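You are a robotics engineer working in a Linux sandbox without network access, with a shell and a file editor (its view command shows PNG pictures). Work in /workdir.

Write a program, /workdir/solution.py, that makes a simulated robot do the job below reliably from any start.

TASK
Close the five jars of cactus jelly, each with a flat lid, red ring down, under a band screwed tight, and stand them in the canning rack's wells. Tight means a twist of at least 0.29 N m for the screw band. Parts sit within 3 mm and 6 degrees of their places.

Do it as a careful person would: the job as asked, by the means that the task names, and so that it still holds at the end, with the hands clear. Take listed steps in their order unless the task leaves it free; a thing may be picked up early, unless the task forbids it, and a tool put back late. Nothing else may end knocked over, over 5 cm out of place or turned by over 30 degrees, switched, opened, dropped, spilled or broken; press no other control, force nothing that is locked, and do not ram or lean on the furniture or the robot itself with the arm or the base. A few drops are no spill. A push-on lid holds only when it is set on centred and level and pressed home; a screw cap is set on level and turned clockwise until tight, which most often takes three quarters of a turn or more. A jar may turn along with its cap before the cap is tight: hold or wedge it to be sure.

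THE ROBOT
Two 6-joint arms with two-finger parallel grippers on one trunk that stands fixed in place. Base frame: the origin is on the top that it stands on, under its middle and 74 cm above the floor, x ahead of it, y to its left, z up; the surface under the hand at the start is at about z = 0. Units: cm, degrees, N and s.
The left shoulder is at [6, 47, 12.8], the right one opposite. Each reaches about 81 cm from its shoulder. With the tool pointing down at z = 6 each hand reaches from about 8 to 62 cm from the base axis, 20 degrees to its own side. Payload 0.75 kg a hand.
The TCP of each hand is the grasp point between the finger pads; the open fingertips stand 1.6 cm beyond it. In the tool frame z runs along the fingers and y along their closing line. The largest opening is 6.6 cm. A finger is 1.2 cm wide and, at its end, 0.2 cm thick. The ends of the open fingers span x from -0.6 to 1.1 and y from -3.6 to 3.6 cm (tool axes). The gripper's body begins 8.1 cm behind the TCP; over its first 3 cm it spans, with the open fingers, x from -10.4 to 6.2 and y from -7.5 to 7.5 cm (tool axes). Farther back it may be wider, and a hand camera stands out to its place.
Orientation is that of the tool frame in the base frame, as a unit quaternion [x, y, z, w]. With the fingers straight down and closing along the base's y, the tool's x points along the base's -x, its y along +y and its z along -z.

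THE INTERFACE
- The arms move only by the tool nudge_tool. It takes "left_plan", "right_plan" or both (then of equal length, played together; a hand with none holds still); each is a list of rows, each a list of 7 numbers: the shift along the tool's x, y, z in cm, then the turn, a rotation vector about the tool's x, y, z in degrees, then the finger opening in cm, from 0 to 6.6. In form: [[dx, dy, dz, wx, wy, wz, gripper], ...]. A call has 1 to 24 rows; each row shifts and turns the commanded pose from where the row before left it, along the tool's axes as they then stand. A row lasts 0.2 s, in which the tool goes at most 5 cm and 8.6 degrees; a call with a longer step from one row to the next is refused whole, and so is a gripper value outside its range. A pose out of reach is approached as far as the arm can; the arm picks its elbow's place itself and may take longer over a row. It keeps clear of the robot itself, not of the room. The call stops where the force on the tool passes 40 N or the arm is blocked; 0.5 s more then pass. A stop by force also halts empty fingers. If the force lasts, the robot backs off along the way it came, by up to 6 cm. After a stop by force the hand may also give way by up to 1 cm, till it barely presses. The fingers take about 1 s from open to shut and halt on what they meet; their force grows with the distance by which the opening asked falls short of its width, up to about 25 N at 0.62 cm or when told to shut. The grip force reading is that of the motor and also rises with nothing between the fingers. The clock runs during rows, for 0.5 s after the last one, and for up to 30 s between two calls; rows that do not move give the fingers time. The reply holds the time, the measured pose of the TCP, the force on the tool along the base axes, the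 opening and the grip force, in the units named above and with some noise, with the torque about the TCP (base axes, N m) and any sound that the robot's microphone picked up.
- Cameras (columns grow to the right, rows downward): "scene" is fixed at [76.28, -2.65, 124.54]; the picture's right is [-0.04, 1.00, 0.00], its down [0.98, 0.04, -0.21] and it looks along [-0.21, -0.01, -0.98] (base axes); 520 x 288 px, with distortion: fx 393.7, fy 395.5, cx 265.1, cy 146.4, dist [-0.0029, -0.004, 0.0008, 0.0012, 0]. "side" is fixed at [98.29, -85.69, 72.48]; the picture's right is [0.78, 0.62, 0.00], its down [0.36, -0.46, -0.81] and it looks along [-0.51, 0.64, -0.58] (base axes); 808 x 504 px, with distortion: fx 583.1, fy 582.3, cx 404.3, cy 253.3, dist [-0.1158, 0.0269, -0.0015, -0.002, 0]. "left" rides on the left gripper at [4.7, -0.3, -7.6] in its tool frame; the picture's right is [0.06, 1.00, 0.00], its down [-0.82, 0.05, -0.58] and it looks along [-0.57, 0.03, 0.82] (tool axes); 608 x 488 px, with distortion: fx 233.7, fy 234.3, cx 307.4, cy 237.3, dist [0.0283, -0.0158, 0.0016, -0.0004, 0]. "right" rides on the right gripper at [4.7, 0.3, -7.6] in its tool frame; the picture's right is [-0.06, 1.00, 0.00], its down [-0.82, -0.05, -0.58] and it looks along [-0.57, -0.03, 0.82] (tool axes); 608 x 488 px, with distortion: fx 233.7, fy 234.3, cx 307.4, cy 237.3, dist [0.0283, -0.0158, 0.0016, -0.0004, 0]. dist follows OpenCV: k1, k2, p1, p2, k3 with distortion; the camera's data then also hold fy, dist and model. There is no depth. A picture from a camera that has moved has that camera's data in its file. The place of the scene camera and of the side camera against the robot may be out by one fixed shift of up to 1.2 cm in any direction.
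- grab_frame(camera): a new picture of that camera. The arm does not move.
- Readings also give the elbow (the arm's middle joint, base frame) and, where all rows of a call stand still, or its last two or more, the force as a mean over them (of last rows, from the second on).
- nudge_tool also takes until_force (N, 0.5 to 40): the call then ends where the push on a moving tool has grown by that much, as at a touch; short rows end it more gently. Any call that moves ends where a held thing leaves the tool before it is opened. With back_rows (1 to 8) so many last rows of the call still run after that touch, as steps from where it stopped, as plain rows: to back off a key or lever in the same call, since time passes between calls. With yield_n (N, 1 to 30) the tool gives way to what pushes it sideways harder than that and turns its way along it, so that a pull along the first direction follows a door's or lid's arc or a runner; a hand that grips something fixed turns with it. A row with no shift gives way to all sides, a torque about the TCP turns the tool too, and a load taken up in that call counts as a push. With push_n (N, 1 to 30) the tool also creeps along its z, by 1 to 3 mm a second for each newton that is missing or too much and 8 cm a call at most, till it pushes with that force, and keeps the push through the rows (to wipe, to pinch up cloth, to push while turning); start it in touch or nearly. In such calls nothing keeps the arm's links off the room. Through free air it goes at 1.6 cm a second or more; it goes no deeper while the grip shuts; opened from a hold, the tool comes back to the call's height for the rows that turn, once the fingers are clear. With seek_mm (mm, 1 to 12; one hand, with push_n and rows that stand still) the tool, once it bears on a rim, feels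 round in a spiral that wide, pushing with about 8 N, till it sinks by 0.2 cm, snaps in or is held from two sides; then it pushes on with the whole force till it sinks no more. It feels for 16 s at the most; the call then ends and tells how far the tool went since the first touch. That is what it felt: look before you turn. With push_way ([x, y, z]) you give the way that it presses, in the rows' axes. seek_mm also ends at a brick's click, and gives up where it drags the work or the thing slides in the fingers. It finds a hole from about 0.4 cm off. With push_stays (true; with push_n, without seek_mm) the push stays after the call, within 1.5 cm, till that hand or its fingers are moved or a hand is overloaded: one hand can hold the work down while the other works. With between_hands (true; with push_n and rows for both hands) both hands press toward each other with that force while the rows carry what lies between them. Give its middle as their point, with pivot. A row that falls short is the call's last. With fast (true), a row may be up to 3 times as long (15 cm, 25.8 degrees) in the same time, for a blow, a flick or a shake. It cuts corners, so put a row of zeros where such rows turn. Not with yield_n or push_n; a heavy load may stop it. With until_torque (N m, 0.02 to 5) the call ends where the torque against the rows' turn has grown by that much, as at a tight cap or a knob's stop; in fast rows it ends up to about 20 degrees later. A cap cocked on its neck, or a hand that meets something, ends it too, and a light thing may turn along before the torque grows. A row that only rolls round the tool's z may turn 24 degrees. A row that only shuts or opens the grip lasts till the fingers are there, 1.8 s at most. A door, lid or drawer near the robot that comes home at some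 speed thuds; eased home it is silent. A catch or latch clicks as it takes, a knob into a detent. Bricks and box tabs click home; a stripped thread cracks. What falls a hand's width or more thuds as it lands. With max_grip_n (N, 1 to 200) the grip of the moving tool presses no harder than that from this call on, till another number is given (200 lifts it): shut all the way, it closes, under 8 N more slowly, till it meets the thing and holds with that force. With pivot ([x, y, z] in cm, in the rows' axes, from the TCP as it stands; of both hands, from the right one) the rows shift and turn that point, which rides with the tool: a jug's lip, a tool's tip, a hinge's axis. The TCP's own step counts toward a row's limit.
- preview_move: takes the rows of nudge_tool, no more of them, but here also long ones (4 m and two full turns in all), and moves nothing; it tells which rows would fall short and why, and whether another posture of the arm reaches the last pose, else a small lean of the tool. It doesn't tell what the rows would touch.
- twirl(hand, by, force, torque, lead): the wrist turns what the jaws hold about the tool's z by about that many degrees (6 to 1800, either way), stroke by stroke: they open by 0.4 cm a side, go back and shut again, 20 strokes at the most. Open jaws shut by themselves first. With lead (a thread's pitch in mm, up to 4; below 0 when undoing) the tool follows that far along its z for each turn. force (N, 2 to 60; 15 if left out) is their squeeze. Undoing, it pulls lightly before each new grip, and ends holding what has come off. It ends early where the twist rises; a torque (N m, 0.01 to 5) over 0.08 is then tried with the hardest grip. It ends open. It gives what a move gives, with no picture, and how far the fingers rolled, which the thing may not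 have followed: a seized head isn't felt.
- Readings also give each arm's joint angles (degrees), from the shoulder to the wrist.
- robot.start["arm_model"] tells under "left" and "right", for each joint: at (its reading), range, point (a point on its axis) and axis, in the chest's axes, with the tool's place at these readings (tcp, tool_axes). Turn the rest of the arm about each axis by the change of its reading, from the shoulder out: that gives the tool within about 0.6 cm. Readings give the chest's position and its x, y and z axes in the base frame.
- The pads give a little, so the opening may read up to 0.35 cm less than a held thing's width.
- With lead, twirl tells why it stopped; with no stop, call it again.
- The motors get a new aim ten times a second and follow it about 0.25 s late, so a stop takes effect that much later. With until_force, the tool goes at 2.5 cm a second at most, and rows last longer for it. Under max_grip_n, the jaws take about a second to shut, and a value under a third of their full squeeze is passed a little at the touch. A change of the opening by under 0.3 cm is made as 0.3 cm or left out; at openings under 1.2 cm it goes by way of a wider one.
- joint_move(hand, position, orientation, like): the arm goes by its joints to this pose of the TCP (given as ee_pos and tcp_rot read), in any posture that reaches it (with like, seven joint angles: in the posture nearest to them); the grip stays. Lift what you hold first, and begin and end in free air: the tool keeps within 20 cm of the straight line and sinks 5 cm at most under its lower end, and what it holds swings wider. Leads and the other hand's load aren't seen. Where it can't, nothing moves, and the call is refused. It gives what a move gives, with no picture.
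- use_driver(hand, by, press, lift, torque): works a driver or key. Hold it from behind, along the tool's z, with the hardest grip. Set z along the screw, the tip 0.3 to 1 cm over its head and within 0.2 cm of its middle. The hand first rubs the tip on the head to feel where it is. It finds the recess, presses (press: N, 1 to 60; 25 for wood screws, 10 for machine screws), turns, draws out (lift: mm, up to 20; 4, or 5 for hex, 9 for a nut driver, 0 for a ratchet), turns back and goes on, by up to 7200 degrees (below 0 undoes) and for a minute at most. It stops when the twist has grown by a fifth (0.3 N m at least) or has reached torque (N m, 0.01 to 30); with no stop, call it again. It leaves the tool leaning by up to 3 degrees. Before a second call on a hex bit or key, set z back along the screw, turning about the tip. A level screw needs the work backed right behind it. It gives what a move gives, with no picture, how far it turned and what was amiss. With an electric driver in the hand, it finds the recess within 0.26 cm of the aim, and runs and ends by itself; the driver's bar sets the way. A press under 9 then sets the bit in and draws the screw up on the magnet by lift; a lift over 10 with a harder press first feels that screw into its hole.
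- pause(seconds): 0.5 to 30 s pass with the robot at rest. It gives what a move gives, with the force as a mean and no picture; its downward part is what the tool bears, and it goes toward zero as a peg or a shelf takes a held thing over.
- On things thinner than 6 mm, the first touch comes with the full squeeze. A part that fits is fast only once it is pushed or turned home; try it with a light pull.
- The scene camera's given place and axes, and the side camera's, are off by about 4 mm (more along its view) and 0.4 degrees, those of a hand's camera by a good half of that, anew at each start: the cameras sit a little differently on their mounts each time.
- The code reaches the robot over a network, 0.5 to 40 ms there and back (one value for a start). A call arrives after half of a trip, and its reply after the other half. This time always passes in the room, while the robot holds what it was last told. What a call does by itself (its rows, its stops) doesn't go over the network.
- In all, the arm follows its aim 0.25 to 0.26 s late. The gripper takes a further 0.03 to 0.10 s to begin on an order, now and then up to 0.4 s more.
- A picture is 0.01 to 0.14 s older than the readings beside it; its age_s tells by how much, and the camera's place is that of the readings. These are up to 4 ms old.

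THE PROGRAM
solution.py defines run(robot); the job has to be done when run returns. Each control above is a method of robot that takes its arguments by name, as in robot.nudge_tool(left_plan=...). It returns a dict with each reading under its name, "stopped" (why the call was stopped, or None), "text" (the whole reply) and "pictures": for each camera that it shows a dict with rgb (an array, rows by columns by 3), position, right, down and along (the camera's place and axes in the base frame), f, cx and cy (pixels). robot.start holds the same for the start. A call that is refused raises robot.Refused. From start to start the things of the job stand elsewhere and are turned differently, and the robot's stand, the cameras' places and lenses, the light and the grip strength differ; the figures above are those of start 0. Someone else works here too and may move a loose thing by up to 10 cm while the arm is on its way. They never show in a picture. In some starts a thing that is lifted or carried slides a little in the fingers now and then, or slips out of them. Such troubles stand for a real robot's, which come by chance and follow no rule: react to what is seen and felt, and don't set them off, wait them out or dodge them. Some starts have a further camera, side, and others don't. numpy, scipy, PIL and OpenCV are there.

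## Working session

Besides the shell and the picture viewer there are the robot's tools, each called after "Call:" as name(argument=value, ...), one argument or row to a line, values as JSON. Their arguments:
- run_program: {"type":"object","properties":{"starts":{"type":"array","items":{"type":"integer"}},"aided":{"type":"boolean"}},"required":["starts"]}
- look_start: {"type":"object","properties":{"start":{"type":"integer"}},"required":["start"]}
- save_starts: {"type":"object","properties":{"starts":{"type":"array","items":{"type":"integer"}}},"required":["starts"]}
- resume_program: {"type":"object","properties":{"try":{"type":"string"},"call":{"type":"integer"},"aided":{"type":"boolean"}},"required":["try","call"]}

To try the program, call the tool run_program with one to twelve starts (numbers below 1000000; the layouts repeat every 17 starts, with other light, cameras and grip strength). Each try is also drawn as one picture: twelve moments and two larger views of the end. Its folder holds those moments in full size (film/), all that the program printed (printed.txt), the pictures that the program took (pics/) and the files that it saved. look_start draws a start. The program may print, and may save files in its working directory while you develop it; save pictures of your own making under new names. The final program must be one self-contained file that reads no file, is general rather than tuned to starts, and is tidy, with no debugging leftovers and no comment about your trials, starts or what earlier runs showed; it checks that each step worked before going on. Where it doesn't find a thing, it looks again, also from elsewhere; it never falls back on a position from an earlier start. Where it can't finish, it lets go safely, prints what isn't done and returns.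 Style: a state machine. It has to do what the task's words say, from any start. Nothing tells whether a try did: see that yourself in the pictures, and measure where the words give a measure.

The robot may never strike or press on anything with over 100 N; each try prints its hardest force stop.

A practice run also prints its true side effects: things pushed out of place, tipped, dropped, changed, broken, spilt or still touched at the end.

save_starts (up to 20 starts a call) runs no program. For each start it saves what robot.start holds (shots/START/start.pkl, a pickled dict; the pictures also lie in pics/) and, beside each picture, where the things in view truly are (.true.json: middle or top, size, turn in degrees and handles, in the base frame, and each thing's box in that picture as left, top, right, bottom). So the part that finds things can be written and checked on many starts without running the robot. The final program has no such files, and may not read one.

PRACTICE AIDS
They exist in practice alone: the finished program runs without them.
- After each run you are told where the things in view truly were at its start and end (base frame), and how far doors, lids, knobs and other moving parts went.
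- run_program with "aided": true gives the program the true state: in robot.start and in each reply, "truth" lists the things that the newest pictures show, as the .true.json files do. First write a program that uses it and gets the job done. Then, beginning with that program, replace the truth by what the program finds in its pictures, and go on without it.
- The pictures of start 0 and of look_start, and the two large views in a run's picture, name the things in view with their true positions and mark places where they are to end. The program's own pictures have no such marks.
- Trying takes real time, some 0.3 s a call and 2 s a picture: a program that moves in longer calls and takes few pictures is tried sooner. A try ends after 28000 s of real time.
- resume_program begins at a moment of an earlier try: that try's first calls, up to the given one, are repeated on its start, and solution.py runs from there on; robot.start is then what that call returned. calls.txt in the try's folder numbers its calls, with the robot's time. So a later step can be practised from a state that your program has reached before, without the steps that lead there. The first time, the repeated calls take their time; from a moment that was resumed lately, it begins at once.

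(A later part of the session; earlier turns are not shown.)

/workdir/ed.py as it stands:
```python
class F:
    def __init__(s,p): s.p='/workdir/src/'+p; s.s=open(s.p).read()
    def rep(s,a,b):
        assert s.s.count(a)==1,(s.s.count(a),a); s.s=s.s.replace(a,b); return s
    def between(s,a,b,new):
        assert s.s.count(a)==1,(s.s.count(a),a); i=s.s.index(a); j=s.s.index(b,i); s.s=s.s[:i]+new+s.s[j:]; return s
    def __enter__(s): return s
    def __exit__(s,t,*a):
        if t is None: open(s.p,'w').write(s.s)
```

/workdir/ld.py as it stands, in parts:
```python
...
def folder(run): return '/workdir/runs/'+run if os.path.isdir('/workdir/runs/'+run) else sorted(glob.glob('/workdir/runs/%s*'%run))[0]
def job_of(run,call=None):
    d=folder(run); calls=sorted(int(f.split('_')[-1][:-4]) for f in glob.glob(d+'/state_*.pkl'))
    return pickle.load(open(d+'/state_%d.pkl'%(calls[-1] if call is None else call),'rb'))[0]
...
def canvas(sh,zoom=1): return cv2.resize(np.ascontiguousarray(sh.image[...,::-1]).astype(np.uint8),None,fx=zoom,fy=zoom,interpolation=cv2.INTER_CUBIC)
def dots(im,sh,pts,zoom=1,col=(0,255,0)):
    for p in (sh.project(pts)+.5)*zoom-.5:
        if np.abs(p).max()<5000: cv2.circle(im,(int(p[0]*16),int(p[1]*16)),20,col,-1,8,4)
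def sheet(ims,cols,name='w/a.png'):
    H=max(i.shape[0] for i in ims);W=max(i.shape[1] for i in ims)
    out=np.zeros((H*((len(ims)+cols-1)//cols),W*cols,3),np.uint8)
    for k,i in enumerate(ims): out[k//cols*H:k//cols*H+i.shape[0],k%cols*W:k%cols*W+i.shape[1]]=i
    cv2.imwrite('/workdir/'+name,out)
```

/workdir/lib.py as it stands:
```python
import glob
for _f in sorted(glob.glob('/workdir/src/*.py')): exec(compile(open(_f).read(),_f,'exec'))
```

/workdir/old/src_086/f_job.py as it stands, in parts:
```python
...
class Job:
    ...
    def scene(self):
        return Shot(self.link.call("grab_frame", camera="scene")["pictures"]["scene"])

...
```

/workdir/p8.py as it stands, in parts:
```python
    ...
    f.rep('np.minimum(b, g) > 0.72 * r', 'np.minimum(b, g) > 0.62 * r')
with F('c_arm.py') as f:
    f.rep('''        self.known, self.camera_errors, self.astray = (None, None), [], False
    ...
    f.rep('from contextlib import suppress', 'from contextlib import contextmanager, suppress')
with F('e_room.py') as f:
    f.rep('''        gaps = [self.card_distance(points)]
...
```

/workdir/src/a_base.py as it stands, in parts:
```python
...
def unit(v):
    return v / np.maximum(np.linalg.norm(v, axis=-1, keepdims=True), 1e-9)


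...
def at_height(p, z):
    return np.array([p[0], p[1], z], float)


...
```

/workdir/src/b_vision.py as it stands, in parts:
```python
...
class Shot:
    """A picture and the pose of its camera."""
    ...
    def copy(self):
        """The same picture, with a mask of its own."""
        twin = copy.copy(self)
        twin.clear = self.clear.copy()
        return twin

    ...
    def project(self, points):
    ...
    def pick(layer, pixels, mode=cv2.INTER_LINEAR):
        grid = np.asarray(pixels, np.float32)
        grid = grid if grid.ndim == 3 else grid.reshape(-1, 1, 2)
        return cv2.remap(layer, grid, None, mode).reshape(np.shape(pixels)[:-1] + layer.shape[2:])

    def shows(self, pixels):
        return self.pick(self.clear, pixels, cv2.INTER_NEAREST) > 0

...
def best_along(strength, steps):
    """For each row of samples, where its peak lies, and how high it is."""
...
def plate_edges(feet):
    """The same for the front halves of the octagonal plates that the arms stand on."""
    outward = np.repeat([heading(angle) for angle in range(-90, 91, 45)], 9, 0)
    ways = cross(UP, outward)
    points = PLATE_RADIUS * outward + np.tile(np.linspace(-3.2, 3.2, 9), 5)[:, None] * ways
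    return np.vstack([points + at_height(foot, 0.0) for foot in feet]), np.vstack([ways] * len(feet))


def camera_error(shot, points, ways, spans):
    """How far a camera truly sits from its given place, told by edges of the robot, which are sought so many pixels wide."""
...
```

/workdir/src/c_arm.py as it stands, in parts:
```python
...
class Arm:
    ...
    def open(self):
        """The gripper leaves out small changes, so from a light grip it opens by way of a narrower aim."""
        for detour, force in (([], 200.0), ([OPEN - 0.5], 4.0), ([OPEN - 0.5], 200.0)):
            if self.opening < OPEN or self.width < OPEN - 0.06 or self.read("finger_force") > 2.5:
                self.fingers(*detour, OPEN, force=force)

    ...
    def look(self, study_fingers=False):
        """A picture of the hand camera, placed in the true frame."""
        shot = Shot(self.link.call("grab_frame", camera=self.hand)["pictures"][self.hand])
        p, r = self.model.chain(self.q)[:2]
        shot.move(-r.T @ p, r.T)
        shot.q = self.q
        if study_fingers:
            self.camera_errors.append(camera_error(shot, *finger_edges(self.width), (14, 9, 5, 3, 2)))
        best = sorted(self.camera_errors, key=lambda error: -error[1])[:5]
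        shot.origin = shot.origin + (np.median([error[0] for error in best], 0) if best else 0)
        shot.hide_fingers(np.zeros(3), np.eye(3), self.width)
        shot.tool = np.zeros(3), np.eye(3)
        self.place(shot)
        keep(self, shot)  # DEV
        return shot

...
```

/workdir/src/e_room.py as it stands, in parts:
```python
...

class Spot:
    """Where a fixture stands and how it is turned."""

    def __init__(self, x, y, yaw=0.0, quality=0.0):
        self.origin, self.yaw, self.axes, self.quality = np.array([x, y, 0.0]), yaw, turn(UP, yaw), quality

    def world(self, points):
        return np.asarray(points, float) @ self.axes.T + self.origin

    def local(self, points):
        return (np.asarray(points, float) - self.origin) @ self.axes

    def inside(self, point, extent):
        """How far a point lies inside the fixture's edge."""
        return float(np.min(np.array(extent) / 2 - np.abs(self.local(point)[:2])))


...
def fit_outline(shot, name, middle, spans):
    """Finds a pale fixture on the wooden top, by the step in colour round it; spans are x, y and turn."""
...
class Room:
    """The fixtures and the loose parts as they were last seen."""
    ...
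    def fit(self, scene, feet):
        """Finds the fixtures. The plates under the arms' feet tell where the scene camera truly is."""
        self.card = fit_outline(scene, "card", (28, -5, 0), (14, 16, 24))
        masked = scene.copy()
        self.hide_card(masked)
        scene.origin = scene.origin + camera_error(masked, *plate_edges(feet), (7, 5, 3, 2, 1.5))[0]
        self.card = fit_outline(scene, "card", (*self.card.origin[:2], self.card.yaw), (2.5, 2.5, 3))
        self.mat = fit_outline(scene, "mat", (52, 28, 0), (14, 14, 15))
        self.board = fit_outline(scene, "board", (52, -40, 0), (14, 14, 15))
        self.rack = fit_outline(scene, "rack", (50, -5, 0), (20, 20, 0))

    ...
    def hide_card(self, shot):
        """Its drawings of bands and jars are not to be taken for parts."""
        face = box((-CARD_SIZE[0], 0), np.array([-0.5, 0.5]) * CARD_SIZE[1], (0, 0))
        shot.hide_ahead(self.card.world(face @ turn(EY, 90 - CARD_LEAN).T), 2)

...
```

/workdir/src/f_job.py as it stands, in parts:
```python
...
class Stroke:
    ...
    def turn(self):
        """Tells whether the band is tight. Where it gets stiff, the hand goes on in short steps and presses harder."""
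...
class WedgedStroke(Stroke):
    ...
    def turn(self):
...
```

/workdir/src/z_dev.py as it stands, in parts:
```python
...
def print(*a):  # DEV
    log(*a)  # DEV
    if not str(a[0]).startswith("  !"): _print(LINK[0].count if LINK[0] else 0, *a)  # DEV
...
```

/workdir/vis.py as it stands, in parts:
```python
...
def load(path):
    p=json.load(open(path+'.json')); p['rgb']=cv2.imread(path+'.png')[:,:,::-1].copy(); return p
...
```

```bash
cd /workdir && cat src/a_base.py src/b_vision.py; cat t84.py t83.py
```

```text
import copy
import itertools
from contextlib import contextmanager, suppress
from functools import cache, partial

import cv2
import numpy as np
from scipy.optimize import least_squares
from scipy.spatial.transform import Rotation

RADIAN = np.pi / 180
UP = np.array([0.0, 0.0, 1.0])
EX, EY = np.array([1.0, 0.0, 0.0]), np.array([0.0, 1.0, 0.0])


# ---------------------------------------------------------------- geometry

def unit(v):
    return v / np.maximum(np.linalg.norm(v, axis=-1, keepdims=True), 1e-9)


def size(v):
    return float(np.linalg.norm(v))


def cross(a, b):
    return a[..., [1, 2, 0]] * b[..., [2, 0, 1]] - a[..., [2, 0, 1]] * b[..., [1, 2, 0]]


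def turn(axis, degrees):
    x, y, z = axis
    skew = np.array([[0, -z, y], [z, 0, -x], [-y, x, 0]], float)
    a = np.radians(degrees)
    return np.eye(3) + np.sin(a) * skew + (1 - np.cos(a)) * skew @ skew


def to_matrix(vector):
    return turn(unit(np.asarray(vector, float)), size(vector))


def to_vector(matrix):
    return Rotation.from_matrix(matrix).as_rotvec(degrees=True)


def angle_between(a, b):
    return float(np.degrees(np.arctan2(size(cross(a, b)), np.dot(a, b))))


def swing(a, b):
    """The shortest rotation that takes direction a to direction b."""
    return turn(unit(cross(a, b)), angle_between(a, b))


def heading(degrees):
    return turn(UP, degrees)[:, 0]


def bearing(v):
    return float(np.degrees(np.arctan2(v[1], v[0])))


def wrap(degrees):
    return (degrees + 180.0) % 360.0 - 180.0


def at_height(p, z):
    return np.array([p[0], p[1], z], float)


def apart(a, b):
    """Distance seen from above."""
    return size(np.asarray(a)[:2] - np.asarray(b)[:2])


def attitude(yaw, pitch=0.0, roll=0.0):
    """Tool axes: fingers down, swung toward the heading yaw by pitch, rolled about themselves."""
    return turn(UP, yaw) @ turn(EY, 180.0 - pitch) @ turn(UP, roll)


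def spokes(normal, count):
    a = unit(cross(normal, EY if abs(normal[1]) < 0.9 else EX))
    t = np.linspace(0, 2 * np.pi, count, endpoint=False)[:, None]
    return np.cos(t) * a + np.sin(t) * cross(normal, a)


def box(xs, ys, zs, step=2.5):
    """Points that fill a box."""
    return np.array(list(itertools.product(*(np.linspace(a, b, int(np.ceil(abs(b - a) / step)) + 1) for a, b in (xs, ys, zs)))))


class Trouble(Exception):
    """A step did not work as it should."""

# ---------------------------------------------------------------- pictures

GREY, RED, GOLD, JELLY = range(4)
ALL, NEAR, FAR, WALL, FOOT = 0, 1, -1, 2, 3

# Radius and height of each kind of part.
BULK = {"lid": (3.36, 0.3), "band": (3.7, 1.65), "jar": (3.4, 9.6), "closed jar": (3.7, 10.02), "lying jar": (3.4, 9.6),
        "lying closed jar": (3.5, 10.02), "puck": (1.8, 1.3), "rack": (12.3, 3.85), "arm's foot": (7.5, 17.0)}

# The edges of each part, from the middle of its top: radius, height, rounding (of a wall: its length),
# the side of the part that shows it, channel, sign of the outward step.
EDGES = {
    "lid": [(3.36, -0.03, 0.0, ALL, GREY, 0), (2.86, 0.0, 0.0, ALL, GREY, 0), (2.57, -0.08, 0.0, ALL, GREY, 0),
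            (1.22, -0.08, 0.0, ALL, GREY, 0), (0.97, -0.06, 0.0, ALL, GREY, 0)],
    "band": [(2.81, 0.0, 0.0, ALL, GREY, 0), (2.80, -0.05, 0.0, NEAR, GOLD, 1),
             (3.29, -0.17, 0.30, FAR, GOLD, -1), (3.53, -1.42, 0.10, NEAR, GOLD, -1)],
    "jar": [(2.82, 0.0, 0.0, NEAR, RED, -1), (2.83, -0.70, 0.0, FAR, RED, -1),
            (3.20, -0.54, 0.0, NEAR, GREY, 0), (3.20, 0.0, 0.0, FAR, GREY, 0)],
    "lying jar": [(3.05, -2.4, 6.2, WALL, JELLY, -1), (3.05, -8.85, 0.0, FOOT, JELLY, -1), (2.85, -0.7, 0.0, NEAR, JELLY, 0),
                  (3.2, -0.54, 0.0, NEAR, GREY, 0), (3.2, 0.0, 0.0, NEAR, GREY, 0)],
    "closed jar": [(3.55, -1.65, 0.0, NEAR, GOLD, 0), (3.29, -0.30, 0.30, NEAR, GOLD, 0), (3.55, -0.4, 1.0, WALL, GOLD, -1)],
    "lying closed jar": [(3.05, -2.8, 6.2, WALL, JELLY, -1), (3.05, -9.27, 0.0, FOOT, JELLY, -1), (3.55, -1.65, 0.0, NEAR, GOLD, 0),
                         (3.5, -0.1, 0.0, NEAR, GOLD, 0), (3.55, -0.3, 1.2, WALL, GOLD, -1)],
    "well": [(3.75, 0.0, 0.18, ALL, GREY, 0), (3.75, 0.0, -0.18, ALL, GREY, 0)],
}
# The edges that a jar shows from the side, counted from its foot.
FLANK = [(3.41, 6.0, 5.0, WALL, GREY, 0), (3.1, 6.0, 5.0, WALL, GREY, 0), (3.1, 6.0, 5.0, WALL, RED, -1),
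         (3.1, 0.75, 0.0, NEAR, GREY, 0), (3.1, 0.75, 0.0, NEAR, RED, -1), (2.7, 0.7, 0.7, NEAR, GREY, 0)]

PLATE_RADIUS = 10.2

# A finger in the tool frame, y counted outward from its pad.
TIP_Z, TIP_FRONT, TIP_BACK, TIP_THICK = 1.56, -0.09, 0.88, 0.21
FRONT_EDGE, BACK_EDGE = np.array([-1.09, 0.30, -3.0]), np.array([0.30, 0.64, -1.5])
PAD, HEEL = np.array([0.4, 0.0, TIP_Z]), np.array([TIP_BACK, 0.0, TIP_Z])
# The open fingertips are too close for a jar, but the fingers' back edges spread: here they fit its neck, and its band.
WAIST, ROOT = np.array([1.28, 0.0, -0.44]), np.array([1.88, 0.0, -3.44])
BLADE = np.array([0.7, 0.0, -0.44])  # and here they take its body


def jelly_share(colours):
    """Even behind the glass's reflections, jelly is less green than wood, board or label."""
    r, g, b = np.moveaxis(colours, -1, 0)
    return np.clip((r + b - 2 * g) / (r + b + 2 * g + 60) / 0.1 - 0.2, 0, 1)


class Shot:
    """A picture and the pose of its camera."""

    def __init__(self, picture):
        self.image = np.asarray(picture["rgb"], np.float32)
        self.origin = np.array(picture["position"], float)
        u, _, v = np.linalg.svd(np.array([picture["right"], picture["down"], picture["along"]], float))
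        self.axes = u @ v
        self.focal = np.array([picture["f"], picture.get("fy", picture["f"])], float)
        self.middle = np.array([picture["cx"], picture["cy"]], float)
        self.dist = np.array(picture.get("dist", [0.0] * 5), float)
        self.clear = np.zeros(self.image.shape[:2], np.uint8)
        self.clear[3:-3, 3:-3] = 1
        self.slope_cache = {}

    def copy(self):
        """The same picture, with a mask of its own."""
        twin = copy.copy(self)
        twin.clear = self.clear.copy()
        return twin

    def move(self, shift, rotation):
        self.origin = rotation @ self.origin + shift
        self.axes = self.axes @ rotation.T

    def project(self, points):
        q = (np.asarray(points, float) - self.origin) @ self.axes.T
        depth = np.maximum(q[..., 2], 0.05)
        x, y = q[..., 0] / depth, q[..., 1] / depth
        r = np.minimum(x * x + y * y, 3.0)
        k1, k2, p1, p2, k3 = self.dist
        gain = 1 + r * (k1 + r * (k2 + r * k3))
        bent = [x * gain + 2 * p1 * x * y + p2 * (r + 2 * x * x), y * gain + p1 * (r + 2 * y * y) + 2 * p2 * x * y]
        return np.stack(bent, -1) * self.focal + self.middle

    def ray(self, pixels):
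        lens = np.array([[self.focal[0], 0, self.middle[0]], [0, self.focal[1], self.middle[1]], [0, 0, 1]])
        q = cv2.undistortPoints(np.asarray(pixels, float).reshape(-1, 1, 2), lens, self.dist).reshape(-1, 2)
        return unit(np.c_[q, np.ones(len(q))] @ self.axes)

    def depth(self, point):
        return float((point - self.origin) @ self.axes[2])

    @staticmethod
    def pick(layer, pixels, mode=cv2.INTER_LINEAR):
        grid = np.asarray(pixels, np.float32)
        grid = grid if grid.ndim == 3 else grid.reshape(-1, 1, 2)
        return cv2.remap(layer, grid, None, mode).reshape(np.shape(pixels)[:-1] + layer.shape[2:])

    def shows(self, pixels):
        return self.pick(self.clear, pixels, cv2.INTER_NEAREST) > 0

    def colours(self, points):
        pixels = self.project(points)
        return self.pick(self.image, pixels)[self.shows(pixels)]

    def slopes(self, channel, blur):
        """The channel's gradient, along columns and along rows."""
        if (channel, blur) not in self.slope_cache:
            image = cv2.GaussianBlur(self.image, (0, 0), blur)
            r, g, b = np.moveaxis(image, 2, 0)
            if channel == GREY:
                layer = np.dstack([90 * np.log((r + g + b) / 3 + 50), 260 * (r - b) / (r + b + 60)])
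            elif channel == JELLY:
                layer = 60 * jelly_share(image)
            elif channel == RED:
                layer = 150 * (r - g) / (r + g + 30)
            else:
                layer = 200 * ((r + g) / 2 - b) / ((r + g) / 2 + b + 40)
            gain = max(1.0, blur) / 8
            self.slope_cache[channel, blur] = [cv2.Sobel(layer, -1, i, 1 - i) * gain for i in (1, 0)]
        return self.slope_cache[channel, blur]

    def edge_strength(self, pixels, outward, channel, sign, blur):
        """How sharply the channel steps across an edge at these pixels (points by samples)."""
        gx, gy = (self.pick(layer, pixels) for layer in self.slopes(channel, blur))
        nx, ny = outward[:, None, 0].astype(np.float32), outward[:, None, 1].astype(np.float32)
        if channel == GREY:
            nx, ny = nx[..., None], ny[..., None]
        across, along = gx * nx + gy * ny, gx * ny - gy * nx
        if channel == GREY:
            return np.linalg.norm(across, axis=-1) - 0.7 * np.linalg.norm(along, axis=-1)
        return (sign * across if sign else np.abs(across)) - 0.7 * np.abs(along)

    def hide(self, points, margin=0):
        """Marks the outline of these points as not to be read."""
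        hull = cv2.convexHull(np.clip(self.project(points), -4000, 4000).astype(np.int32))
        cv2.fillConvexPoly(self.clear, hull, 0)
        if margin:
            cv2.polylines(self.clear, [hull], True, 0, 2 * margin)

    def hide_ahead(self, points, margin):
        """The same for a thing that may reach round behind the camera."""
        ahead = points[unit(points - self.origin) @ self.axes[2] > 0.45]
        if len(ahead) > 2:
            self.hide(ahead, margin)

    def hide_fingers(self, position, axes, opening):
        front, back = np.array([TIP_FRONT, 0, TIP_Z]), np.array([TIP_BACK, 0, TIP_Z])
        outer = back + [0, TIP_THICK, 0]
        blade = [front, back, outer, front + 2.4 * FRONT_EDGE, outer + 3.2 * BACK_EDGE, [-2.0, 3.0, -5.6]]
        root = list(itertools.product((-2.0, 2.35), (0.75, 4.4), (-3.3, -6.5)))
        for part, side in itertools.product((blade, root), (1, -1)):
            self.hide(position + ((np.array(part) + [0, opening / 2, 0]) * [1, side, 1]) @ axes.T, 4)
        palm = np.array(list(itertools.product((-8.0, -1.5), (-6.0, 6.0), (-6.3, -7.5))))
        self.hide(position + palm @ axes.T)


def best_along(strength, steps):
    """For each row of samples, where its peak lies, and how high it is."""
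    rows = np.arange(len(strength))
    i = np.clip(strength.argmax(1), 1, len(steps) - 2)
    before, peak, after = strength[rows, i - 1], strength[rows, i], strength[rows, i + 1]
    bend = np.minimum(before - 2 * peak + after, -1e-6)
    where = steps[i] + np.clip(0.5 * (before - after) / bend, -1, 1) * (steps[1] - steps[0])
    return where, np.where((peak >= before) & (peak >= after), peak, 0.0)


def finger_edges(opening):
    """Points on the fingers' outline as the hand camera sees it, and the way it runs there."""
    front, back = np.array([TIP_FRONT, opening / 2, TIP_Z]), np.array([TIP_BACK, opening / 2, TIP_Z])
    long, short = np.linspace(0.12, 1, 10)[:, None], np.linspace(0.2, 0.8, 6)[:, None]
    points = np.vstack([back + [0, TIP_THICK, 0] + long * BACK_EDGE, back + short * (front - back),
                        front + long * FRONT_EDGE])
    ways = np.vstack([0 * long + BACK_EDGE, 0 * short + back - front, 0 * long - FRONT_EDGE])
    return np.vstack([points, points * [1, -1, 1]]), np.vstack([ways, ways * [-1, 1, -1]])


def plate_edges(feet):
    """The same for the front halves of the octagonal plates that the arms stand on."""
    outward = np.repeat([heading(angle) for angle in range(-90, 91, 45)], 9, 0)
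    ways = cross(UP, outward)
    points = PLATE_RADIUS * outward + np.tile(np.linspace(-3.2, 3.2, 9), 5)[:, None] * ways
    return np.vstack([points + at_height(foot, 0.0) for foot in feet]), np.vstack([ways] * len(feet))


def camera_error(shot, points, ways, spans):
    """How far a camera truly sits from its given place, told by edges of the robot, which are sought so many pixels wide."""
    light = cv2.GaussianBlur(np.log(shot.image.mean(2) + 30), (0, 0), 0.7)
    shift = np.zeros(3)
    for span in spans:
        pixels = shot.project(points - shift)
        along = unit(shot.project(points - shift + 0.01 * ways) - pixels)
        outward = np.c_[along[:, 1], -along[:, 0]]
        steps = np.arange(-span, span + 0.1, 0.5)
        line = pixels[:, None] + steps[:, None] * outward[:, None]
        rise = shot.pick(light, line + 0.5 * outward[:, None]) - shot.pick(light, line - 0.5 * outward[:, None])
        where, height = best_along(np.sign(rise.sum()) * rise, steps)
        found, good = pixels + where[:, None] * outward, (height > 0.05) & shot.shows(pixels)

        def misfit(x):
            return np.sum((shot.project(points - x) - found) * outward, 1)[good]

        shift = least_squares(lambda x: np.r_[span / 3 * np.arctan(misfit(x) * 3 / span), x], shift).x
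    return shift, float(np.sum(np.abs(misfit(shift)) < 0.8) / len(points))


class Part:
    """A round part: the middle of its top, its axis, and how well it fitted the picture that it was seen in."""

    def __init__(self, kind, centre, normal=UP, quality=0.0, shown=0.0):
        self.kind, self.centre, self.normal = kind, np.array(centre, float), np.array(normal, float)
        self.quality, self.shown = quality, shown

    @property
    def lean(self):
        return angle_between(self.normal, UP)

    @property
    def foot(self):
        return self.centre - BULK[self.kind][1] * self.normal

    @property
    def middle(self):
        return (self.centre + self.foot) / 2

    def moved(self, shift, rotation):
        return Part(self.kind, rotation @ self.centre + shift, rotation @ self.normal, self.quality, self.shown)

    def outline(self):
        radius, height = BULK[self.kind]
        levels = np.linspace(self.centre, self.foot, int(height / 3) + 2)
        return (levels[:, None] + radius * spokes(self.normal, 16)).reshape(-1, 3)

    def distance(self, points):
        radius, height = BULK[self.kind]
        along = (points - self.centre) @ self.normal
        out = np.linalg.norm(points - self.centre - along[:, None] * self.normal, axis=1) - radius
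        return beyond(np.c_[out, np.abs(along + height / 2) - height / 2])


def beyond(excess):
    """The distance from a solid, given how far points lie beyond each pair of its faces."""
    return np.linalg.norm(np.maximum(excess, 0), axis=1) + np.minimum(excess.max(1), 0)


def edges_of(kind, from_side=False):
    flank = FLANK if kind == "closed jar" or kind == "jar" and from_side else []
    return EDGES[kind] + [(radius, height - BULK[kind][1], *rest) for radius, height, *rest in flank]


def edge_points(shot, edge, centre, normal, count):
    radius, height, rounding, side = edge[:4]
    if side == WALL:
        toward = cross(cross(normal, shot.origin - centre), normal)
        angle = np.degrees(np.arccos(min(radius / size(toward), 1)))
        out = np.repeat([turn(normal, sign * angle) @ unit(toward) for sign in (1, -1)], int(count * rounding / 20) + 3, 0)
        heights = np.tile(np.linspace(height, height - rounding, len(out) // 2), 2)[:, None]
        along = np.sign(cross(out, toward) @ normal)[:, None] * normal
        return centre + heights * normal + radius * out, along, np.full(len(out), angle > 30)
    out = spokes(normal, count)
    along = cross(normal, out)
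    points = centre + height * normal + radius * out
    sight = unit(shot.origin - points)
    if rounding:
        points = points + rounding * unit(cross(along, sight)) * np.sign(sight @ normal)[:, None]
    facing = np.sum(out * sight, 1) * (sight @ normal if side == FOOT else 1)
    return points, along, np.ones(count, bool) if side == ALL else side * facing > 0


def edge_pixels(shot, edge, centre, normal, count):
    points, along, facing = edge_points(shot, edge, centre, normal, count)
    pixels = shot.project(points)
    way = unit(shot.project(points + 0.01 * along) - pixels)
    outward = np.c_[way[:, 1], -way[:, 0]]
    return points, pixels, outward * np.sign(np.sum(outward * (pixels - pixels.mean(0)))), facing


def agreement(shot, edges, drawn, place, blur):
    """How well drawn edges agree with the picture in each of many trials; place gives their pixels in these."""
    total, count, whole = 0.0, 0.0, 0
    for edge, (points, pixels, outward, facing) in zip(edges, drawn):
        if facing.any():
            at = place(points[facing, None], pixels[facing, None]).astype(np.float32)
            strength, shown = np.maximum(shot.edge_strength(at, outward[facing], *edge[4:], blur), 0), shot.shows(at)
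            total, count, whole = total + np.sum(shown * strength / (strength + 4), 0), count + shown.sum(0), whole + facing.sum()
    return np.atleast_1d(total / (count + 0.25 * whole + 1e-6))


def slide_search(shot, edges, centre, normal, reach, deep):
    """Slides the part's edges over the picture, by up to reach cm across and deep cm in depth."""
    depth = shot.depth(centre)
    span = max(2.0, reach * shot.focal[0] / depth)
    step = max(1.0, span / 14)
    blur = 0.8 if step < 1.3 else 1.4 if step < 2.4 else 2.2
    grid = np.arange(-span, span + 0.01, step)
    shifts = np.array([s for s in itertools.product(grid, grid) if np.hypot(*s) <= span + 0.01])
    growth = max(edge[0] for edge in edges) * shot.focal[0] / depth * deep / depth
    pivot, best = shot.project(centre), (-1.0, None, None)
    drawn = [edge_pixels(shot, edge, centre, normal, int(14 * edge[0]) + 4) for edge in edges]
    for scale in 1 + np.linspace(-1, 1, 2 * int(np.ceil(growth / step)) + 1) * deep / depth:
        score = agreement(shot, edges, drawn, lambda _, pixels: pivot + (pixels - pivot) * scale + shifts, blur)
        if score.max() > best[0]:
            best = (score.max(), shifts[score.argmax()], scale)
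    ray = shot.ray(pivot + best[1])[0]
    return shot.origin + ray * depth / best[2] / (ray @ shot.axes[2])


def locate_held(shot, held, slide, swivel):
    """Fits a part that is held, given in tool axes. Between the fingers it can only slide (cm) and swivel (degrees)."""
    (p, r), edges, pivot = shot.tool, edges_of(held.kind, True), PAD if held.kind == "band" else WAIST
    if held.kind != "band":
        held = held.moved(-EY * (held.centre + held.normal * ((pivot - held.centre) @ held.normal))[1], np.eye(3))
    sideways = unit(cross(EY, held.normal))
    for axis, span, far in ((EY, swivel, slide), (sideways, swivel / 3, 0.45), (EY, swivel / 2, slide / 2), (sideways, 4, 0.15)):
        slides, trials = box((-far, far), (0, 0), (-far, far), 0.15), []
        for angle in 2.0 * np.arange(-(span // 2), span // 2 + 1):
            part = held.moved(pivot - turn(axis, angle) @ pivot, turn(axis, angle))
            drawn = [edge_pixels(shot, edge, p + r @ part.centre, r @ part.normal, int(10 * edge[0]) + 4) for edge in edges]
            score = agreement(shot, edges, drawn, lambda points, _: shot.project(points + slides @ r.T), 2.2)
            score = score - 0.02 * np.linalg.norm(slides, axis=1) - 0.001 * abs(angle)
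            trials.append((score.max(), part.moved(slides[score.argmax()], np.eye(3))))
        held = max(trials, key=lambda trial: trial[0])[1]
    return locate(shot, held.kind, p + r @ held.centre, r @ held.normal, 0.0, 0.1, 2.0, True).moved(-r.T @ p, r.T)


def find_edges(shot, edges, centre, normal, span):
    """Points of the part's edges in view: place, outward way in the picture, the real edge's offset, its strength."""
    steps, found, whole = np.arange(-span - 0.5, span + 0.6, 0.5), [], 0
    for edge in edges:
        points, pixels, outward, facing = edge_pixels(shot, edge, centre, normal, int(26 * edge[0]) + 4)
        strength = shot.edge_strength(pixels[:, None] + steps[:, None] * outward[:, None], outward, *edge[4:], 0.8)
        found.append(np.column_stack([points, outward, *best_along(strength, steps)])[facing & shot.shows(pixels)])
        whole += facing.sum()
    shot.edge_ids = np.concatenate([[i] * len(f) for i, f in enumerate(found)])  # DEV
    found = np.vstack(found)
    return found[:, :3], found[:, 3:5], found[:, 5], found[:, 6], len(found) / max(whole, 1)


def locate(shot, kind, centre, normal=UP, reach=1.0, deep=0.5, lean=3.0, from_side=False):
    """Fits a part near a guess; reach, deep (cm) and lean (degrees) tell how far off the guess may be."""
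    edges, centre, normal = edges_of(kind, from_side), np.array(centre, float), unit(np.array(normal, float))
    if shot.depth(centre) < 4:
        return Part(kind, centre, normal)
    guess, sight, tips, slack = centre, unit(centre - shot.origin), spokes(normal, 4)[:2], max(deep, 0.05)
    while reach > 0.12:
        centre = slide_search(shot, edges, centre, normal, reach, deep)
        reach, deep = reach / 4, deep / 2
    prior = np.vstack([np.r_[0.4 * sight / slack, 0, 0], np.eye(5)[3:] * 1.5 / lean, np.eye(5)[:3] * 0.3])
    for span in (2.5, 2.5, 2.0, 1.5, 1.5):
        points, outward, offset, strength, shown = find_edges(shot, edges, centre, normal, span)
        if np.sum(strength > 1.2) < 15:
            return Part(kind, centre, normal, 0.0, shown)
        pixels = shot.project(points)
        moves = np.sum((shot.project(points + 0.01 * np.eye(3)[:, None]) - pixels) * outward, 2).T / 0.01
        arms = (points - centre) * RADIAN
        rows = np.c_[moves, (arms @ normal)[:, None] * (moves @ tips.T) - (arms @ tips.T) * (moves @ normal)[:, None]]
        drift = np.r_[prior[:3] @ np.r_[guess - centre, -(tips @ normal) / RADIAN], 0, 0, 0]
        sure, x = np.where(strength > 1.2, np.abs(strength) / (np.abs(strength) + 3), 0), np.zeros(5)
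        for scale in np.array([4, 2, 1, 1, 1]) * span / 4:
            weighted = rows.T * sure / (1 + ((rows @ x - offset) / scale) ** 2)
            x = np.linalg.solve(weighted @ rows + prior.T @ prior, weighted @ offset + prior.T @ drift)
        centre, normal = centre + x[:3], unit(normal + RADIAN * x[3:] @ tips)
    return Part(kind, centre, normal, np.mean((sure > 0) & (np.abs(rows @ x - offset) < 0.7)), shown)


def locate_tilted(shot, part):
    """A part that has fitted poorly may lie at a slant."""
    def merit(fit):
        return fit.quality * min(fit.shown + 0.4, 1) + 0.05 * (fit is part)

    best = part
    for slant, count, enough in ((15, 6, 0.58), (30, 9, 0.4)):
        if best.quality < enough:
            normals = [turn(axis, slant) @ part.normal for axis in spokes(part.normal, count)]
            best = max([best, *(locate(shot, part.kind, part.centre, normal, 0.8, 1.2, 12.0) for normal in normals)], key=merit)
    return best


def draw(shot, kind, seen, canvas, zoom=1, corner=(0, 0), colour=(0, 255, 0)):  # DEV
    for edge in edges_of(kind, True):  # DEV
        _, pixels, _, facing = edge_pixels(shot, edge, seen.centre, seen.normal, 40)  # DEV
        for p in ((pixels - corner + 0.5) * zoom - 0.5)[facing & shot.shows(pixels)]:  # DEV
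            cv2.circle(canvas, (int(p[0] * 16), int(p[1] * 16)), 12, colour, -1, 8, 4)  # DEV


def ground_plan(shot, height, reach, scale=5):
    """The picture laid out on a level plane round the camera's foot: the plane's points and their pixels."""
    steps = np.arange(-reach, reach, 1 / scale)
    x, y = np.meshgrid(steps + shot.origin[0], steps + shot.origin[1], indexing="ij")
    points = np.dstack([x, y, np.full_like(x, height)])
    pixels = shot.project(points)
    pixels[unit(points - shot.origin) @ shot.axes[2] < 0.52] = -10
    return points, pixels


def round_things(shot, height, reach, most=14):
    """Where rings about as wide as a jar's mouth show, if they lie at this height."""
    points, pixels = ground_plan(shot, height, reach)
    shown = cv2.erode(shot.shows(pixels).astype(np.float32), np.ones((3, 3)))
    r, g, b = np.moveaxis(cv2.GaussianBlur(shot.pick(shot.image, pixels), (0, 0), 0.7), 2, 0)
    tensor = 0
    for layer in (90 * np.log((r + g + b) / 3 + 50), 260 * (r - b) / (r + b + 60), 150 * (r - g) / (r + g + 30)):
        tensor = tensor + (cv2.Sobel(layer, -1, 1, 0) + 1j * cv2.Sobel(layer, -1, 0, 1)) ** 2 / 64
    tensor = shown * tensor / (np.abs(tensor) + 9)
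    steps = np.arange(-22, 23) / 5
    offset = steps + 1j * steps[:, None]
    ring = np.exp(-((np.abs(offset) - 3.1) / 0.6) ** 2).astype(np.float32)
    radial = (ring * np.exp(2j * np.angle(offset))).astype(np.complex64)
    score = sum(cv2.filter2D(np.ascontiguousarray(part(tensor), np.float32), -1, part(radial).copy()) for part in (np.real, np.imag))
    score = score / (0.7 * cv2.filter2D(shown, -1, ring) + 0.3 * ring.sum())
    peaks = (score == cv2.dilate(score, np.ones((21, 21)))) & (score > 0.2)
    order = np.argsort(-score[peaks])[:most]
    return points[peaks][order], score[peaks][order]


def colour_shares(shot, centre, normal, radii):
    """The shares of red, gold and grey on circles round a point."""
    colours = shot.colours(centre + np.multiply.outer(radii, spokes(normal, 36)).reshape(-1, 3))
    if len(colours) < 10:
        return 0.0, 0.0, 0.0
    r, g, b = colours.T + 4
    red = (g < 0.55 * r) & (b > 0.75 * g)
    gold = (b < 0.56 * g) & (g > 0.6 * r)
    grey = np.minimum(b, g) > 0.62 * r
    return red.mean(), gold.mean(), grey.mean()
from ld import *
import sys
for run in sys.argv[1:]:
    d=folder(run); job=job_of(run,0); ims=[]
    for f in sorted(glob.glob(d+'/pics/*scene.png'))[:3]:
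        m=json.load(open(f[:-4]+'.json')); m['rgb']=cv2.imread(f)[...,::-1]
        sh=Shot(m); room=Room(); room.fit(sh,[a.shoulder for a in job.arms])
        print(os.path.basename(f),sh.origin,[(n,getattr(room,n).origin[:2],round(float(getattr(room,n).quality),2)) for n in ('rack','mat','board','card')])
        im=canvas(sh,2); dots(im,sh,room.rack.world(outline('rack')[0]),2); ims.append(im[100:500,200:850])
sheet(ims,3)
from ld import *
import lib
lib.log=lambda *a:None
def show(job,jar,arm):
    G=list(lying_grips(jar))
    rows={}
    for g in G:
        v=to_vector(attitude(bearing(jar.normal)).T@g.r); m=(g.stops[0]-g.offset)@jar.normal>0
        rows.setdefault(('M' if m else 'F',int(round(-v[1]))),[]).append(job.room_for(arm,jar,g))
    print('  ',arm.hand,jar.middle,round(bearing(jar.normal)))
    for k,v in rows.items(): print('     ',k,np.array(v))
for n in (0,4,7,11,15):
    run='089_start%d'%n; job=job_of(run); print(run)
    job.room.forget(*job.loose('jar'))
    for jar in job.loose('lying jar'): show(job,jar,job.right)
for run,call,mid,yaw in (('086_start5',1116,[48.5,12.42,4.5],6),('086_start15',244,[48.75,10.1,4.5],-6)):
    job=job_of(run,call); print(run)
    first=job_of(run,[int(l.split()[0]) for l in open(folder(run)+'/log.txt') if '== choose_station' in l][0])
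    job.room.parts+=[Part('puck',l.foot) for l in first.room.of_kind('lid')]
    job.room.forget(job.work)
    jar=Part('lying closed jar',mid+5.01*heading(yaw),heading(yaw))
    print([(p.kind,round(float(p.distance(jar.outline()).min()),2)) for p in job.room.parts if apart(p.centre,mid)<15], apart(mid,job.room.rack.origin))
    show(job,jar,job.left)
```

```bash
cd /workdir && cat ld.py | head -60; cat > t85.py <<'E'
from ld import *
import sys
def shots(run):
    d=folder(run)
    for f in sorted(glob.glob(d+'/pics/*scene.png'))[:3]:
        m=json.load(open(f[:-4]+'.json')); m['rgb']=cv2.imread(f)[...,::-1]
        yield os.path.basename(f),Shot(m)
run=sys.argv[1]
job=job_of(run,0); feet=[a.shoulder for a in job.arms]
ims=[]
for name,sh in shots(run):
    room=Room(); room.card=fit_outline(sh,"card",(28,-5,0),(14,16,24)); m=sh.copy(); room.hide_card(m)
    P,W=plate_edges(feet)
    res=[]
    for s in box((-1,1),(-1,1),(0,0),1.0):
        t=m.copy(); t.origin=m.origin+s
        e,q=camera_error(t,P,W,(3,2,1.5))
        res.append((round(q,2),tuple((e+s).round(2))))
    print(name,camera_error(m,P,W,(7,5,3,2,1.5)))
    for r in sorted(res,reverse=True)[:9]: print('    ',r[0],np.array(r[1]))
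    e,q=camera_error(m,P,W,(7,5,3,2,1.5)); sh.origin=sh.origin+e
    im=canvas(sh,3); dots(im,sh,P,3); ims.append(np.hstack([im[0:260,100:520],im[0:260,1100:1520]]))
sheet(ims,1)
E
OMP_NUM_THREADS=1 python -u t85.py 090_start15; ls runs | tail -12
```

```text
from lib import *; import builtins; print=builtins.print
import glob,json,os
def folder(run): return '/workdir/runs/'+run if os.path.isdir('/workdir/runs/'+run) else sorted(glob.glob('/workdir/runs/%s*'%run))[0]
def job_of(run,call=None):
    d=folder(run); calls=sorted(int(f.split('_')[-1][:-4]) for f in glob.glob(d+'/state_*.pkl'))
    return pickle.load(open(d+'/state_%d.pkl'%(calls[-1] if call is None else call),'rb'))[0]
def shots_of(run,job=None,want=None):
    """count -> shot"""
    d=folder(run); out={}
    pics=[f for f in sorted(glob.glob(d+'/pics/*.png'),key=lambda f:int(os.path.basename(f).split('_')[0])) if not os.path.basename(f).startswith('000_')]
    grabs=[int(l.split()[0]) for l in open(d+'/calls.txt') if 'grab_frame' in l][-len(pics):]
    by=dict(zip(grabs,pics))
    for count,hand,origin,axes,tool,q,width,focal,middle,dist,held in pickle.load(open(d+'/shots.pkl','rb')):
        if count not in by or want and not want(count,held): continue
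        f=by[count]; assert hand in f,(f,hand)
        sh=Shot(dict(rgb=cv2.imread(f)[...,::-1],position=origin,right=axes[0],down=axes[1],along=axes[2],f=focal[0],fy=focal[1],cx=middle[0],cy=middle[1],dist=dist))
        sh.tool,sh.q,sh.hand,sh.width,sh.file=tool,q,hand,width,f; sh.held=held and Part(*held)
        sh.hide_fingers(*tool,width)
        if job: getattr(job,hand).place(sh)
        out[count]=sh
    return out
def canvas(sh,zoom=1): return cv2.resize(np.ascontiguousarray(sh.image[...,::-1]).astype(np.uint8),None,fx=zoom,fy=zoom,interpolation=cv2.INTER_CUBIC)
def dots(im,sh,pts,zoom=1,col=(0,255,0)):
    for p in (sh.project(pts)+.5)*zoom-.5:
        if np.abs(p).max()<5000: cv2.circle(im,(int(p[0]*16),int(p[1]*16)),20,col,-1,8,4)
def sheet(ims,cols,name='w/a.png'):
    H=max(i.shape[0] for i in ims);W=max(i.shape[1] for i in ims)
    out=np.zeros((H*((len(ims)+cols-1)//cols),W*cols,3),np.uint8)
    for k,i in enumerate(ims): out[k//cols*H:k//cols*H+i.shape[0],k%cols*W:k%cols*W+i.shape[1]]=i
    cv2.imwrite('/workdir/'+name,out)
000_scene.png (array([-1.43,  1.13,  0.57]), 0.5111111111111111)
     0.51 [-1.48  1.11  0.46]
     0.38 [-0.31  1.29  0.98]
     0.28 [ 0.34  0.93 -0.34]
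     0.28 [0.13 0.62 2.12]
     0.22 [ 2.23 -1.3   0.94]
     0.22 [-0.78 -0.1  -0.18]
     0.21 [-0.87  0.03 -0.26]
     0.19 [-0.94 -0.09 -0.45]
     0.16 [ 1.6  -0.39 -0.22]
004_scene.png (array([-0.3 ,  1.29,  1.11]), 0.45555555555555555)
     0.46 [-0.3  1.3  1.1]
     0.46 [-0.32  1.3   1.07]
     0.4 [0.15 0.66 2.26]
     0.3 [ 1.05 -2.07 -0.49]
     0.27 [0.12 1.06 0.12]
     0.23 [-0.76  0.05  0.01]
     0.22 [-0.69 -0.11  0.07]
     0.22 [-0.72 -0.03  0.06]
     0.18 [ 1.62 -0.42  0.02]
066_scene.png (array([-1.64,  0.97,  0.06]), 0.6111111111111112)
     0.47 [-0.3   1.3   1.11]
     0.47 [-0.32  1.3   1.08]
     0.4 [0.16 0.66 2.27]
     0.3 [ 1.07 -2.07 -0.46]
     0.26 [ 0.21  1.03 -0.01]
     0.23 [-0.83  0.06 -0.12]
     0.22 [-0.67 -0.08  0.09]
     0.22 [-0.79 -0.06 -0.1 ]
     0.14 [ 1.56 -0.3  -0.22]
088_start11
088_start15
088_start4
088_start7
089_start0
089_start11
089_start15
089_start4
089_start7
090_start15
090_start4
090_start7
```

View /workdir/w/a.png

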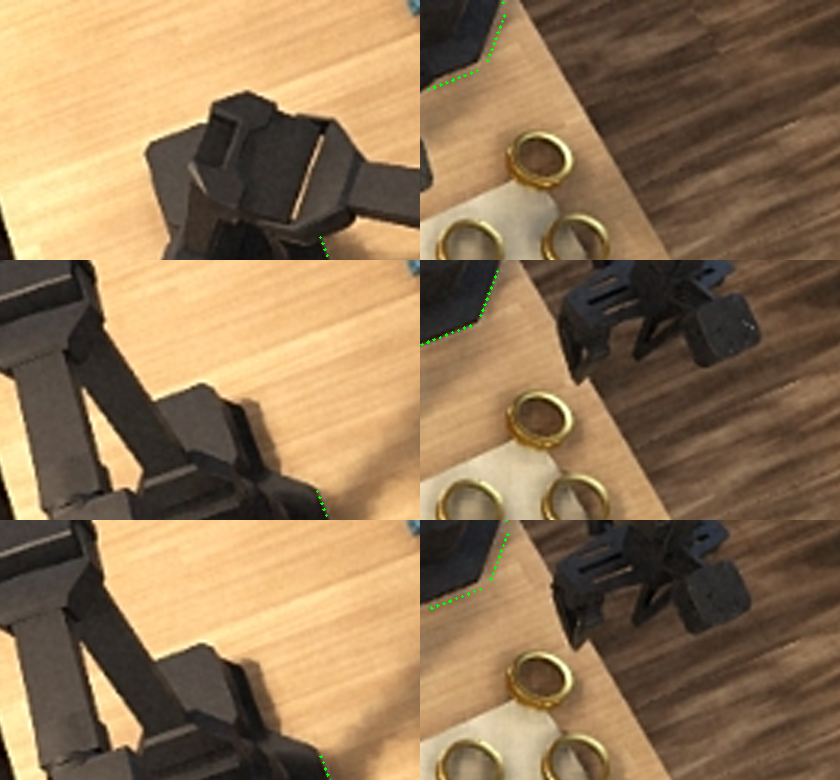

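```bash
cd /workdir && cat > t86.py <<'E'
from ld import *
import sys
run='090_start15'; d=folder(run)
job=job_of(run,0); feet=[a.shoulder for a in job.arms]
f=sorted(glob.glob(d+'/pics/*scene.png'))[2]
m=json.load(open(f[:-4]+'.json')); m['rgb']=cv2.imread(f)[...,::-1]
P,W=plate_edges(feet); ims=[]
for e,col in (((-0.3,1.3,1.1),(0,255,0)),((-1.64,0.97,0.06),(255,255,0))):
    sh=Shot(m); sh.origin=sh.origin+e; Z=5
    im=cv2.convertScaleAbs(canvas(sh,Z),alpha=1.5); dots(im,sh,P,Z,col)
    for foot in feet:
        c=(sh.project(at_height(foot,0)+4*EX)*Z).astype(int); x,y=max(c[0]-230,0),max(c[1]-190,0)
        ims.append(im[y:y+380,x:x+460])
sheet(ims,2)
E
OMP_NUM_THREADS=1 python -u t86.py
```

```text
(no output)
```

View /workdir/w/a.png

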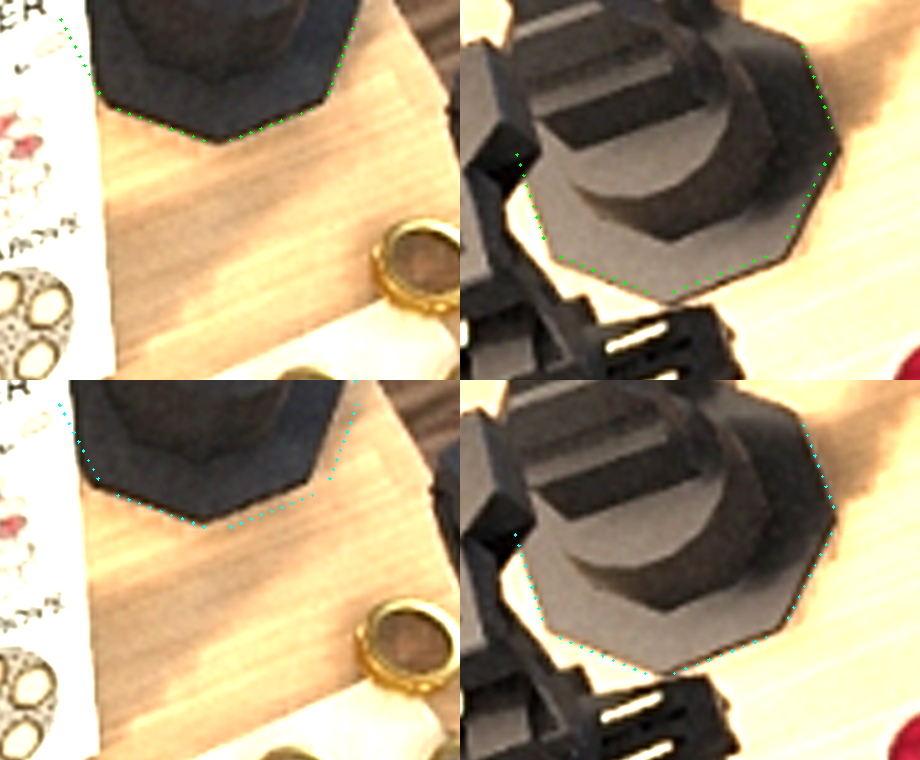

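```bash
cd /workdir && python - <<'E'
from ed import F
with F('b_vision.py') as f:
    f.between('def camera_error(','class Part:','''def camera_error(shot, points, ways, spans, most_roll=0.0):
    """A camera's true shift and roll, and how well they fit; told by edges of the robot, sought so many pixels wide."""
    def seen(points, error):
        return shot.project((points - shot.origin - error[:3]) @ turn(shot.axes[2], most_roll * error[3]) + shot.origin)

    light = cv2.GaussianBlur(np.log(shot.image.mean(2) + 30), (0, 0), 0.7)
    error = np.zeros(4)
    for span in spans:
        pixels = seen(points, error)
        along = unit(seen(points + 0.01 * ways, error) - pixels)
        outward = np.c_[along[:, 1], -along[:, 0]]
        steps = np.arange(-span, span + 0.1, 0.5)
        line = pixels[:, None] + steps[:, None] * outward[:, None]
        rise = shot.pick(light, line + 0.5 * outward[:, None]) - shot.pick(light, line - 0.5 * outward[:, None])
        where, height = best_along(np.sign(rise.sum()) * rise, steps)
        found, good = pixels + where[:, None] * outward, (height > 0.05) & shot.shows(pixels)

        def misfit(x):
            return np.sum((seen(points, x) - found) * outward, 1)[good]

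        error = least_squares(lambda x: np.r_[span / 3 * np.arctan(misfit(x) * 3 / span), x], error).x
    return error[:3], most_roll * error[3], float(np.sum(np.abs(misfit(error)) < 0.8) / len(points))


''')
with F('c_arm.py') as f:
    f.rep('key=lambda error: -error[1])[:5]','key=lambda error: -error[2])[:5]')
with F('e_room.py') as f:
    f.rep('''        scene.origin = scene.origin + camera_error(masked, *plate_edges(feet), (7, 5, 3, 2, 1.5))[0]
''','''        shift, roll, _ = camera_error(masked, *plate_edges(feet), (7, 7, 5, 3, 2, 1.5), ROLL)
        log("scene", shift, roll, _)  # DEV
        scene.origin, scene.axes = scene.origin + shift, scene.axes @ turn(scene.axes[2], roll).T
''')
    f.rep('class Spot:','ROLL = 1.0\nclass Spot:')
E
cat > t87.py <<'E'
from ld import *
import lib,sys
msg=[]
lib.log=lambda *a: msg.append(a)
for d in sorted(glob.glob('runs/086_*'))+sorted(glob.glob('runs/089_*')):
    run=os.path.basename(d); n=int(run.split('start')[1])
    job=job_of(run,0); feet=[a.shoulder for a in job.arms]
    T=json.load(open(glob.glob('shots/%d/pics/*scene.true.json'%n)[0])); T=T if isinstance(T,list) else T.get('things',T)
    rack=[np.array(t['centre'][:2]) for t in T if 'rack' in t['name']][0]
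    out=[]
    for R in (0.0,1.0):
        lib.ROLL=R
        for f in sorted(glob.glob(d+'/pics/*scene.png'))[1:3]:
            m=json.load(open(f[:-4]+'.json')); m['rgb']=cv2.imread(f)[...,::-1]
            room=Room(); room.fit(Shot(m),feet)
            out.append('%s r%.1f q%.2f'%(room.rack.origin[:2]-rack,msg[-1][2],msg[-1][3]))
    print(run,' | '.join(out))
E
OMP_NUM_THREADS=1 python -u t87.py
```

```text
086_start0 [ 0.  -0.2] r0.0 q0.94 | [ 0.  -0.2] r-0.0 q0.93
086_start1 [ 0.35 -0.2 ] r0.0 q0.54 | [0.05 0.35] r0.1 q0.40
086_start13 [0.   0.15] r0.0 q0.59 | [0.   0.15] r0.0 q0.59
086_start15 [0.25 0.7 ] r0.0 q0.46 | [-0.3  0.3] r0.6 q0.71
086_start16 [ 0.4 -0.1] r0.0 q0.80 | [ 0.25 -0.25] r0.2 q0.83
086_start2 [0.25 0.  ] r0.0 q0.57 | [-0.15 -0.4 ] r0.5 q0.74
086_start3 [0.3  0.15] r0.0 q0.69 | [0.1  0.05] r0.2 q0.78
086_start4 [-0.05  0.1 ] r0.0 q0.60 | [-0.05  0.1 ] r-0.2 q0.60
086_start5 [0.35 0.55] r0.0 q0.34 | [0.1  0.15] r0.3 q0.46
086_start7 [ 0.05 -0.55] r0.0 q0.37 | [-0.25  0.1 ] r-0.6 q0.50
086_start8 [-0.1   0.15] r0.0 q0.63 | [-0.35 -0.15] r0.3 q0.77
086_start9 [0.65 0.2 ] r0.0 q0.66 | [ 0.3  -0.05] r0.5 q0.78
089_start0 [ 0.  -0.2] r0.0 q0.93 | [ 0.  -0.2] r0.0 q0.93 | [ 0.  -0.2] r-0.0 q0.93 | [ 0.  -0.2] r-0.0 q0.92
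089_start11 [-0.1   0.15] r0.0 q0.77 | [-0.1   0.15] r0.0 q0.80 | [-0.1   0.05] r0.1 q0.78 | [-0.25  0.05] r0.1 q0.80
089_start15 [0.25 0.7 ] r0.0 q0.46 | [0.25 0.7 ] r0.0 q0.47 | [-0.3  0.3] r0.6 q0.72 | [-0.3  0.3] r0.6 q0.74
089_start4 [-0.05  0.1 ] r0.0 q0.60 | [-0.2  0.1] r0.0 q0.60 | [-0.05  0.1 ] r-0.2 q0.60 | [-0.2  0.1] r-0.1 q0.63
089_start7 [ 0.05 -0.55] r0.0 q0.38 | [ 0.15 -0.55] r0.0 q0.36 | [-0.25  0.1 ] r-0.6 q0.51 | [-0.1  0.1] r-0.7 q0.50
```

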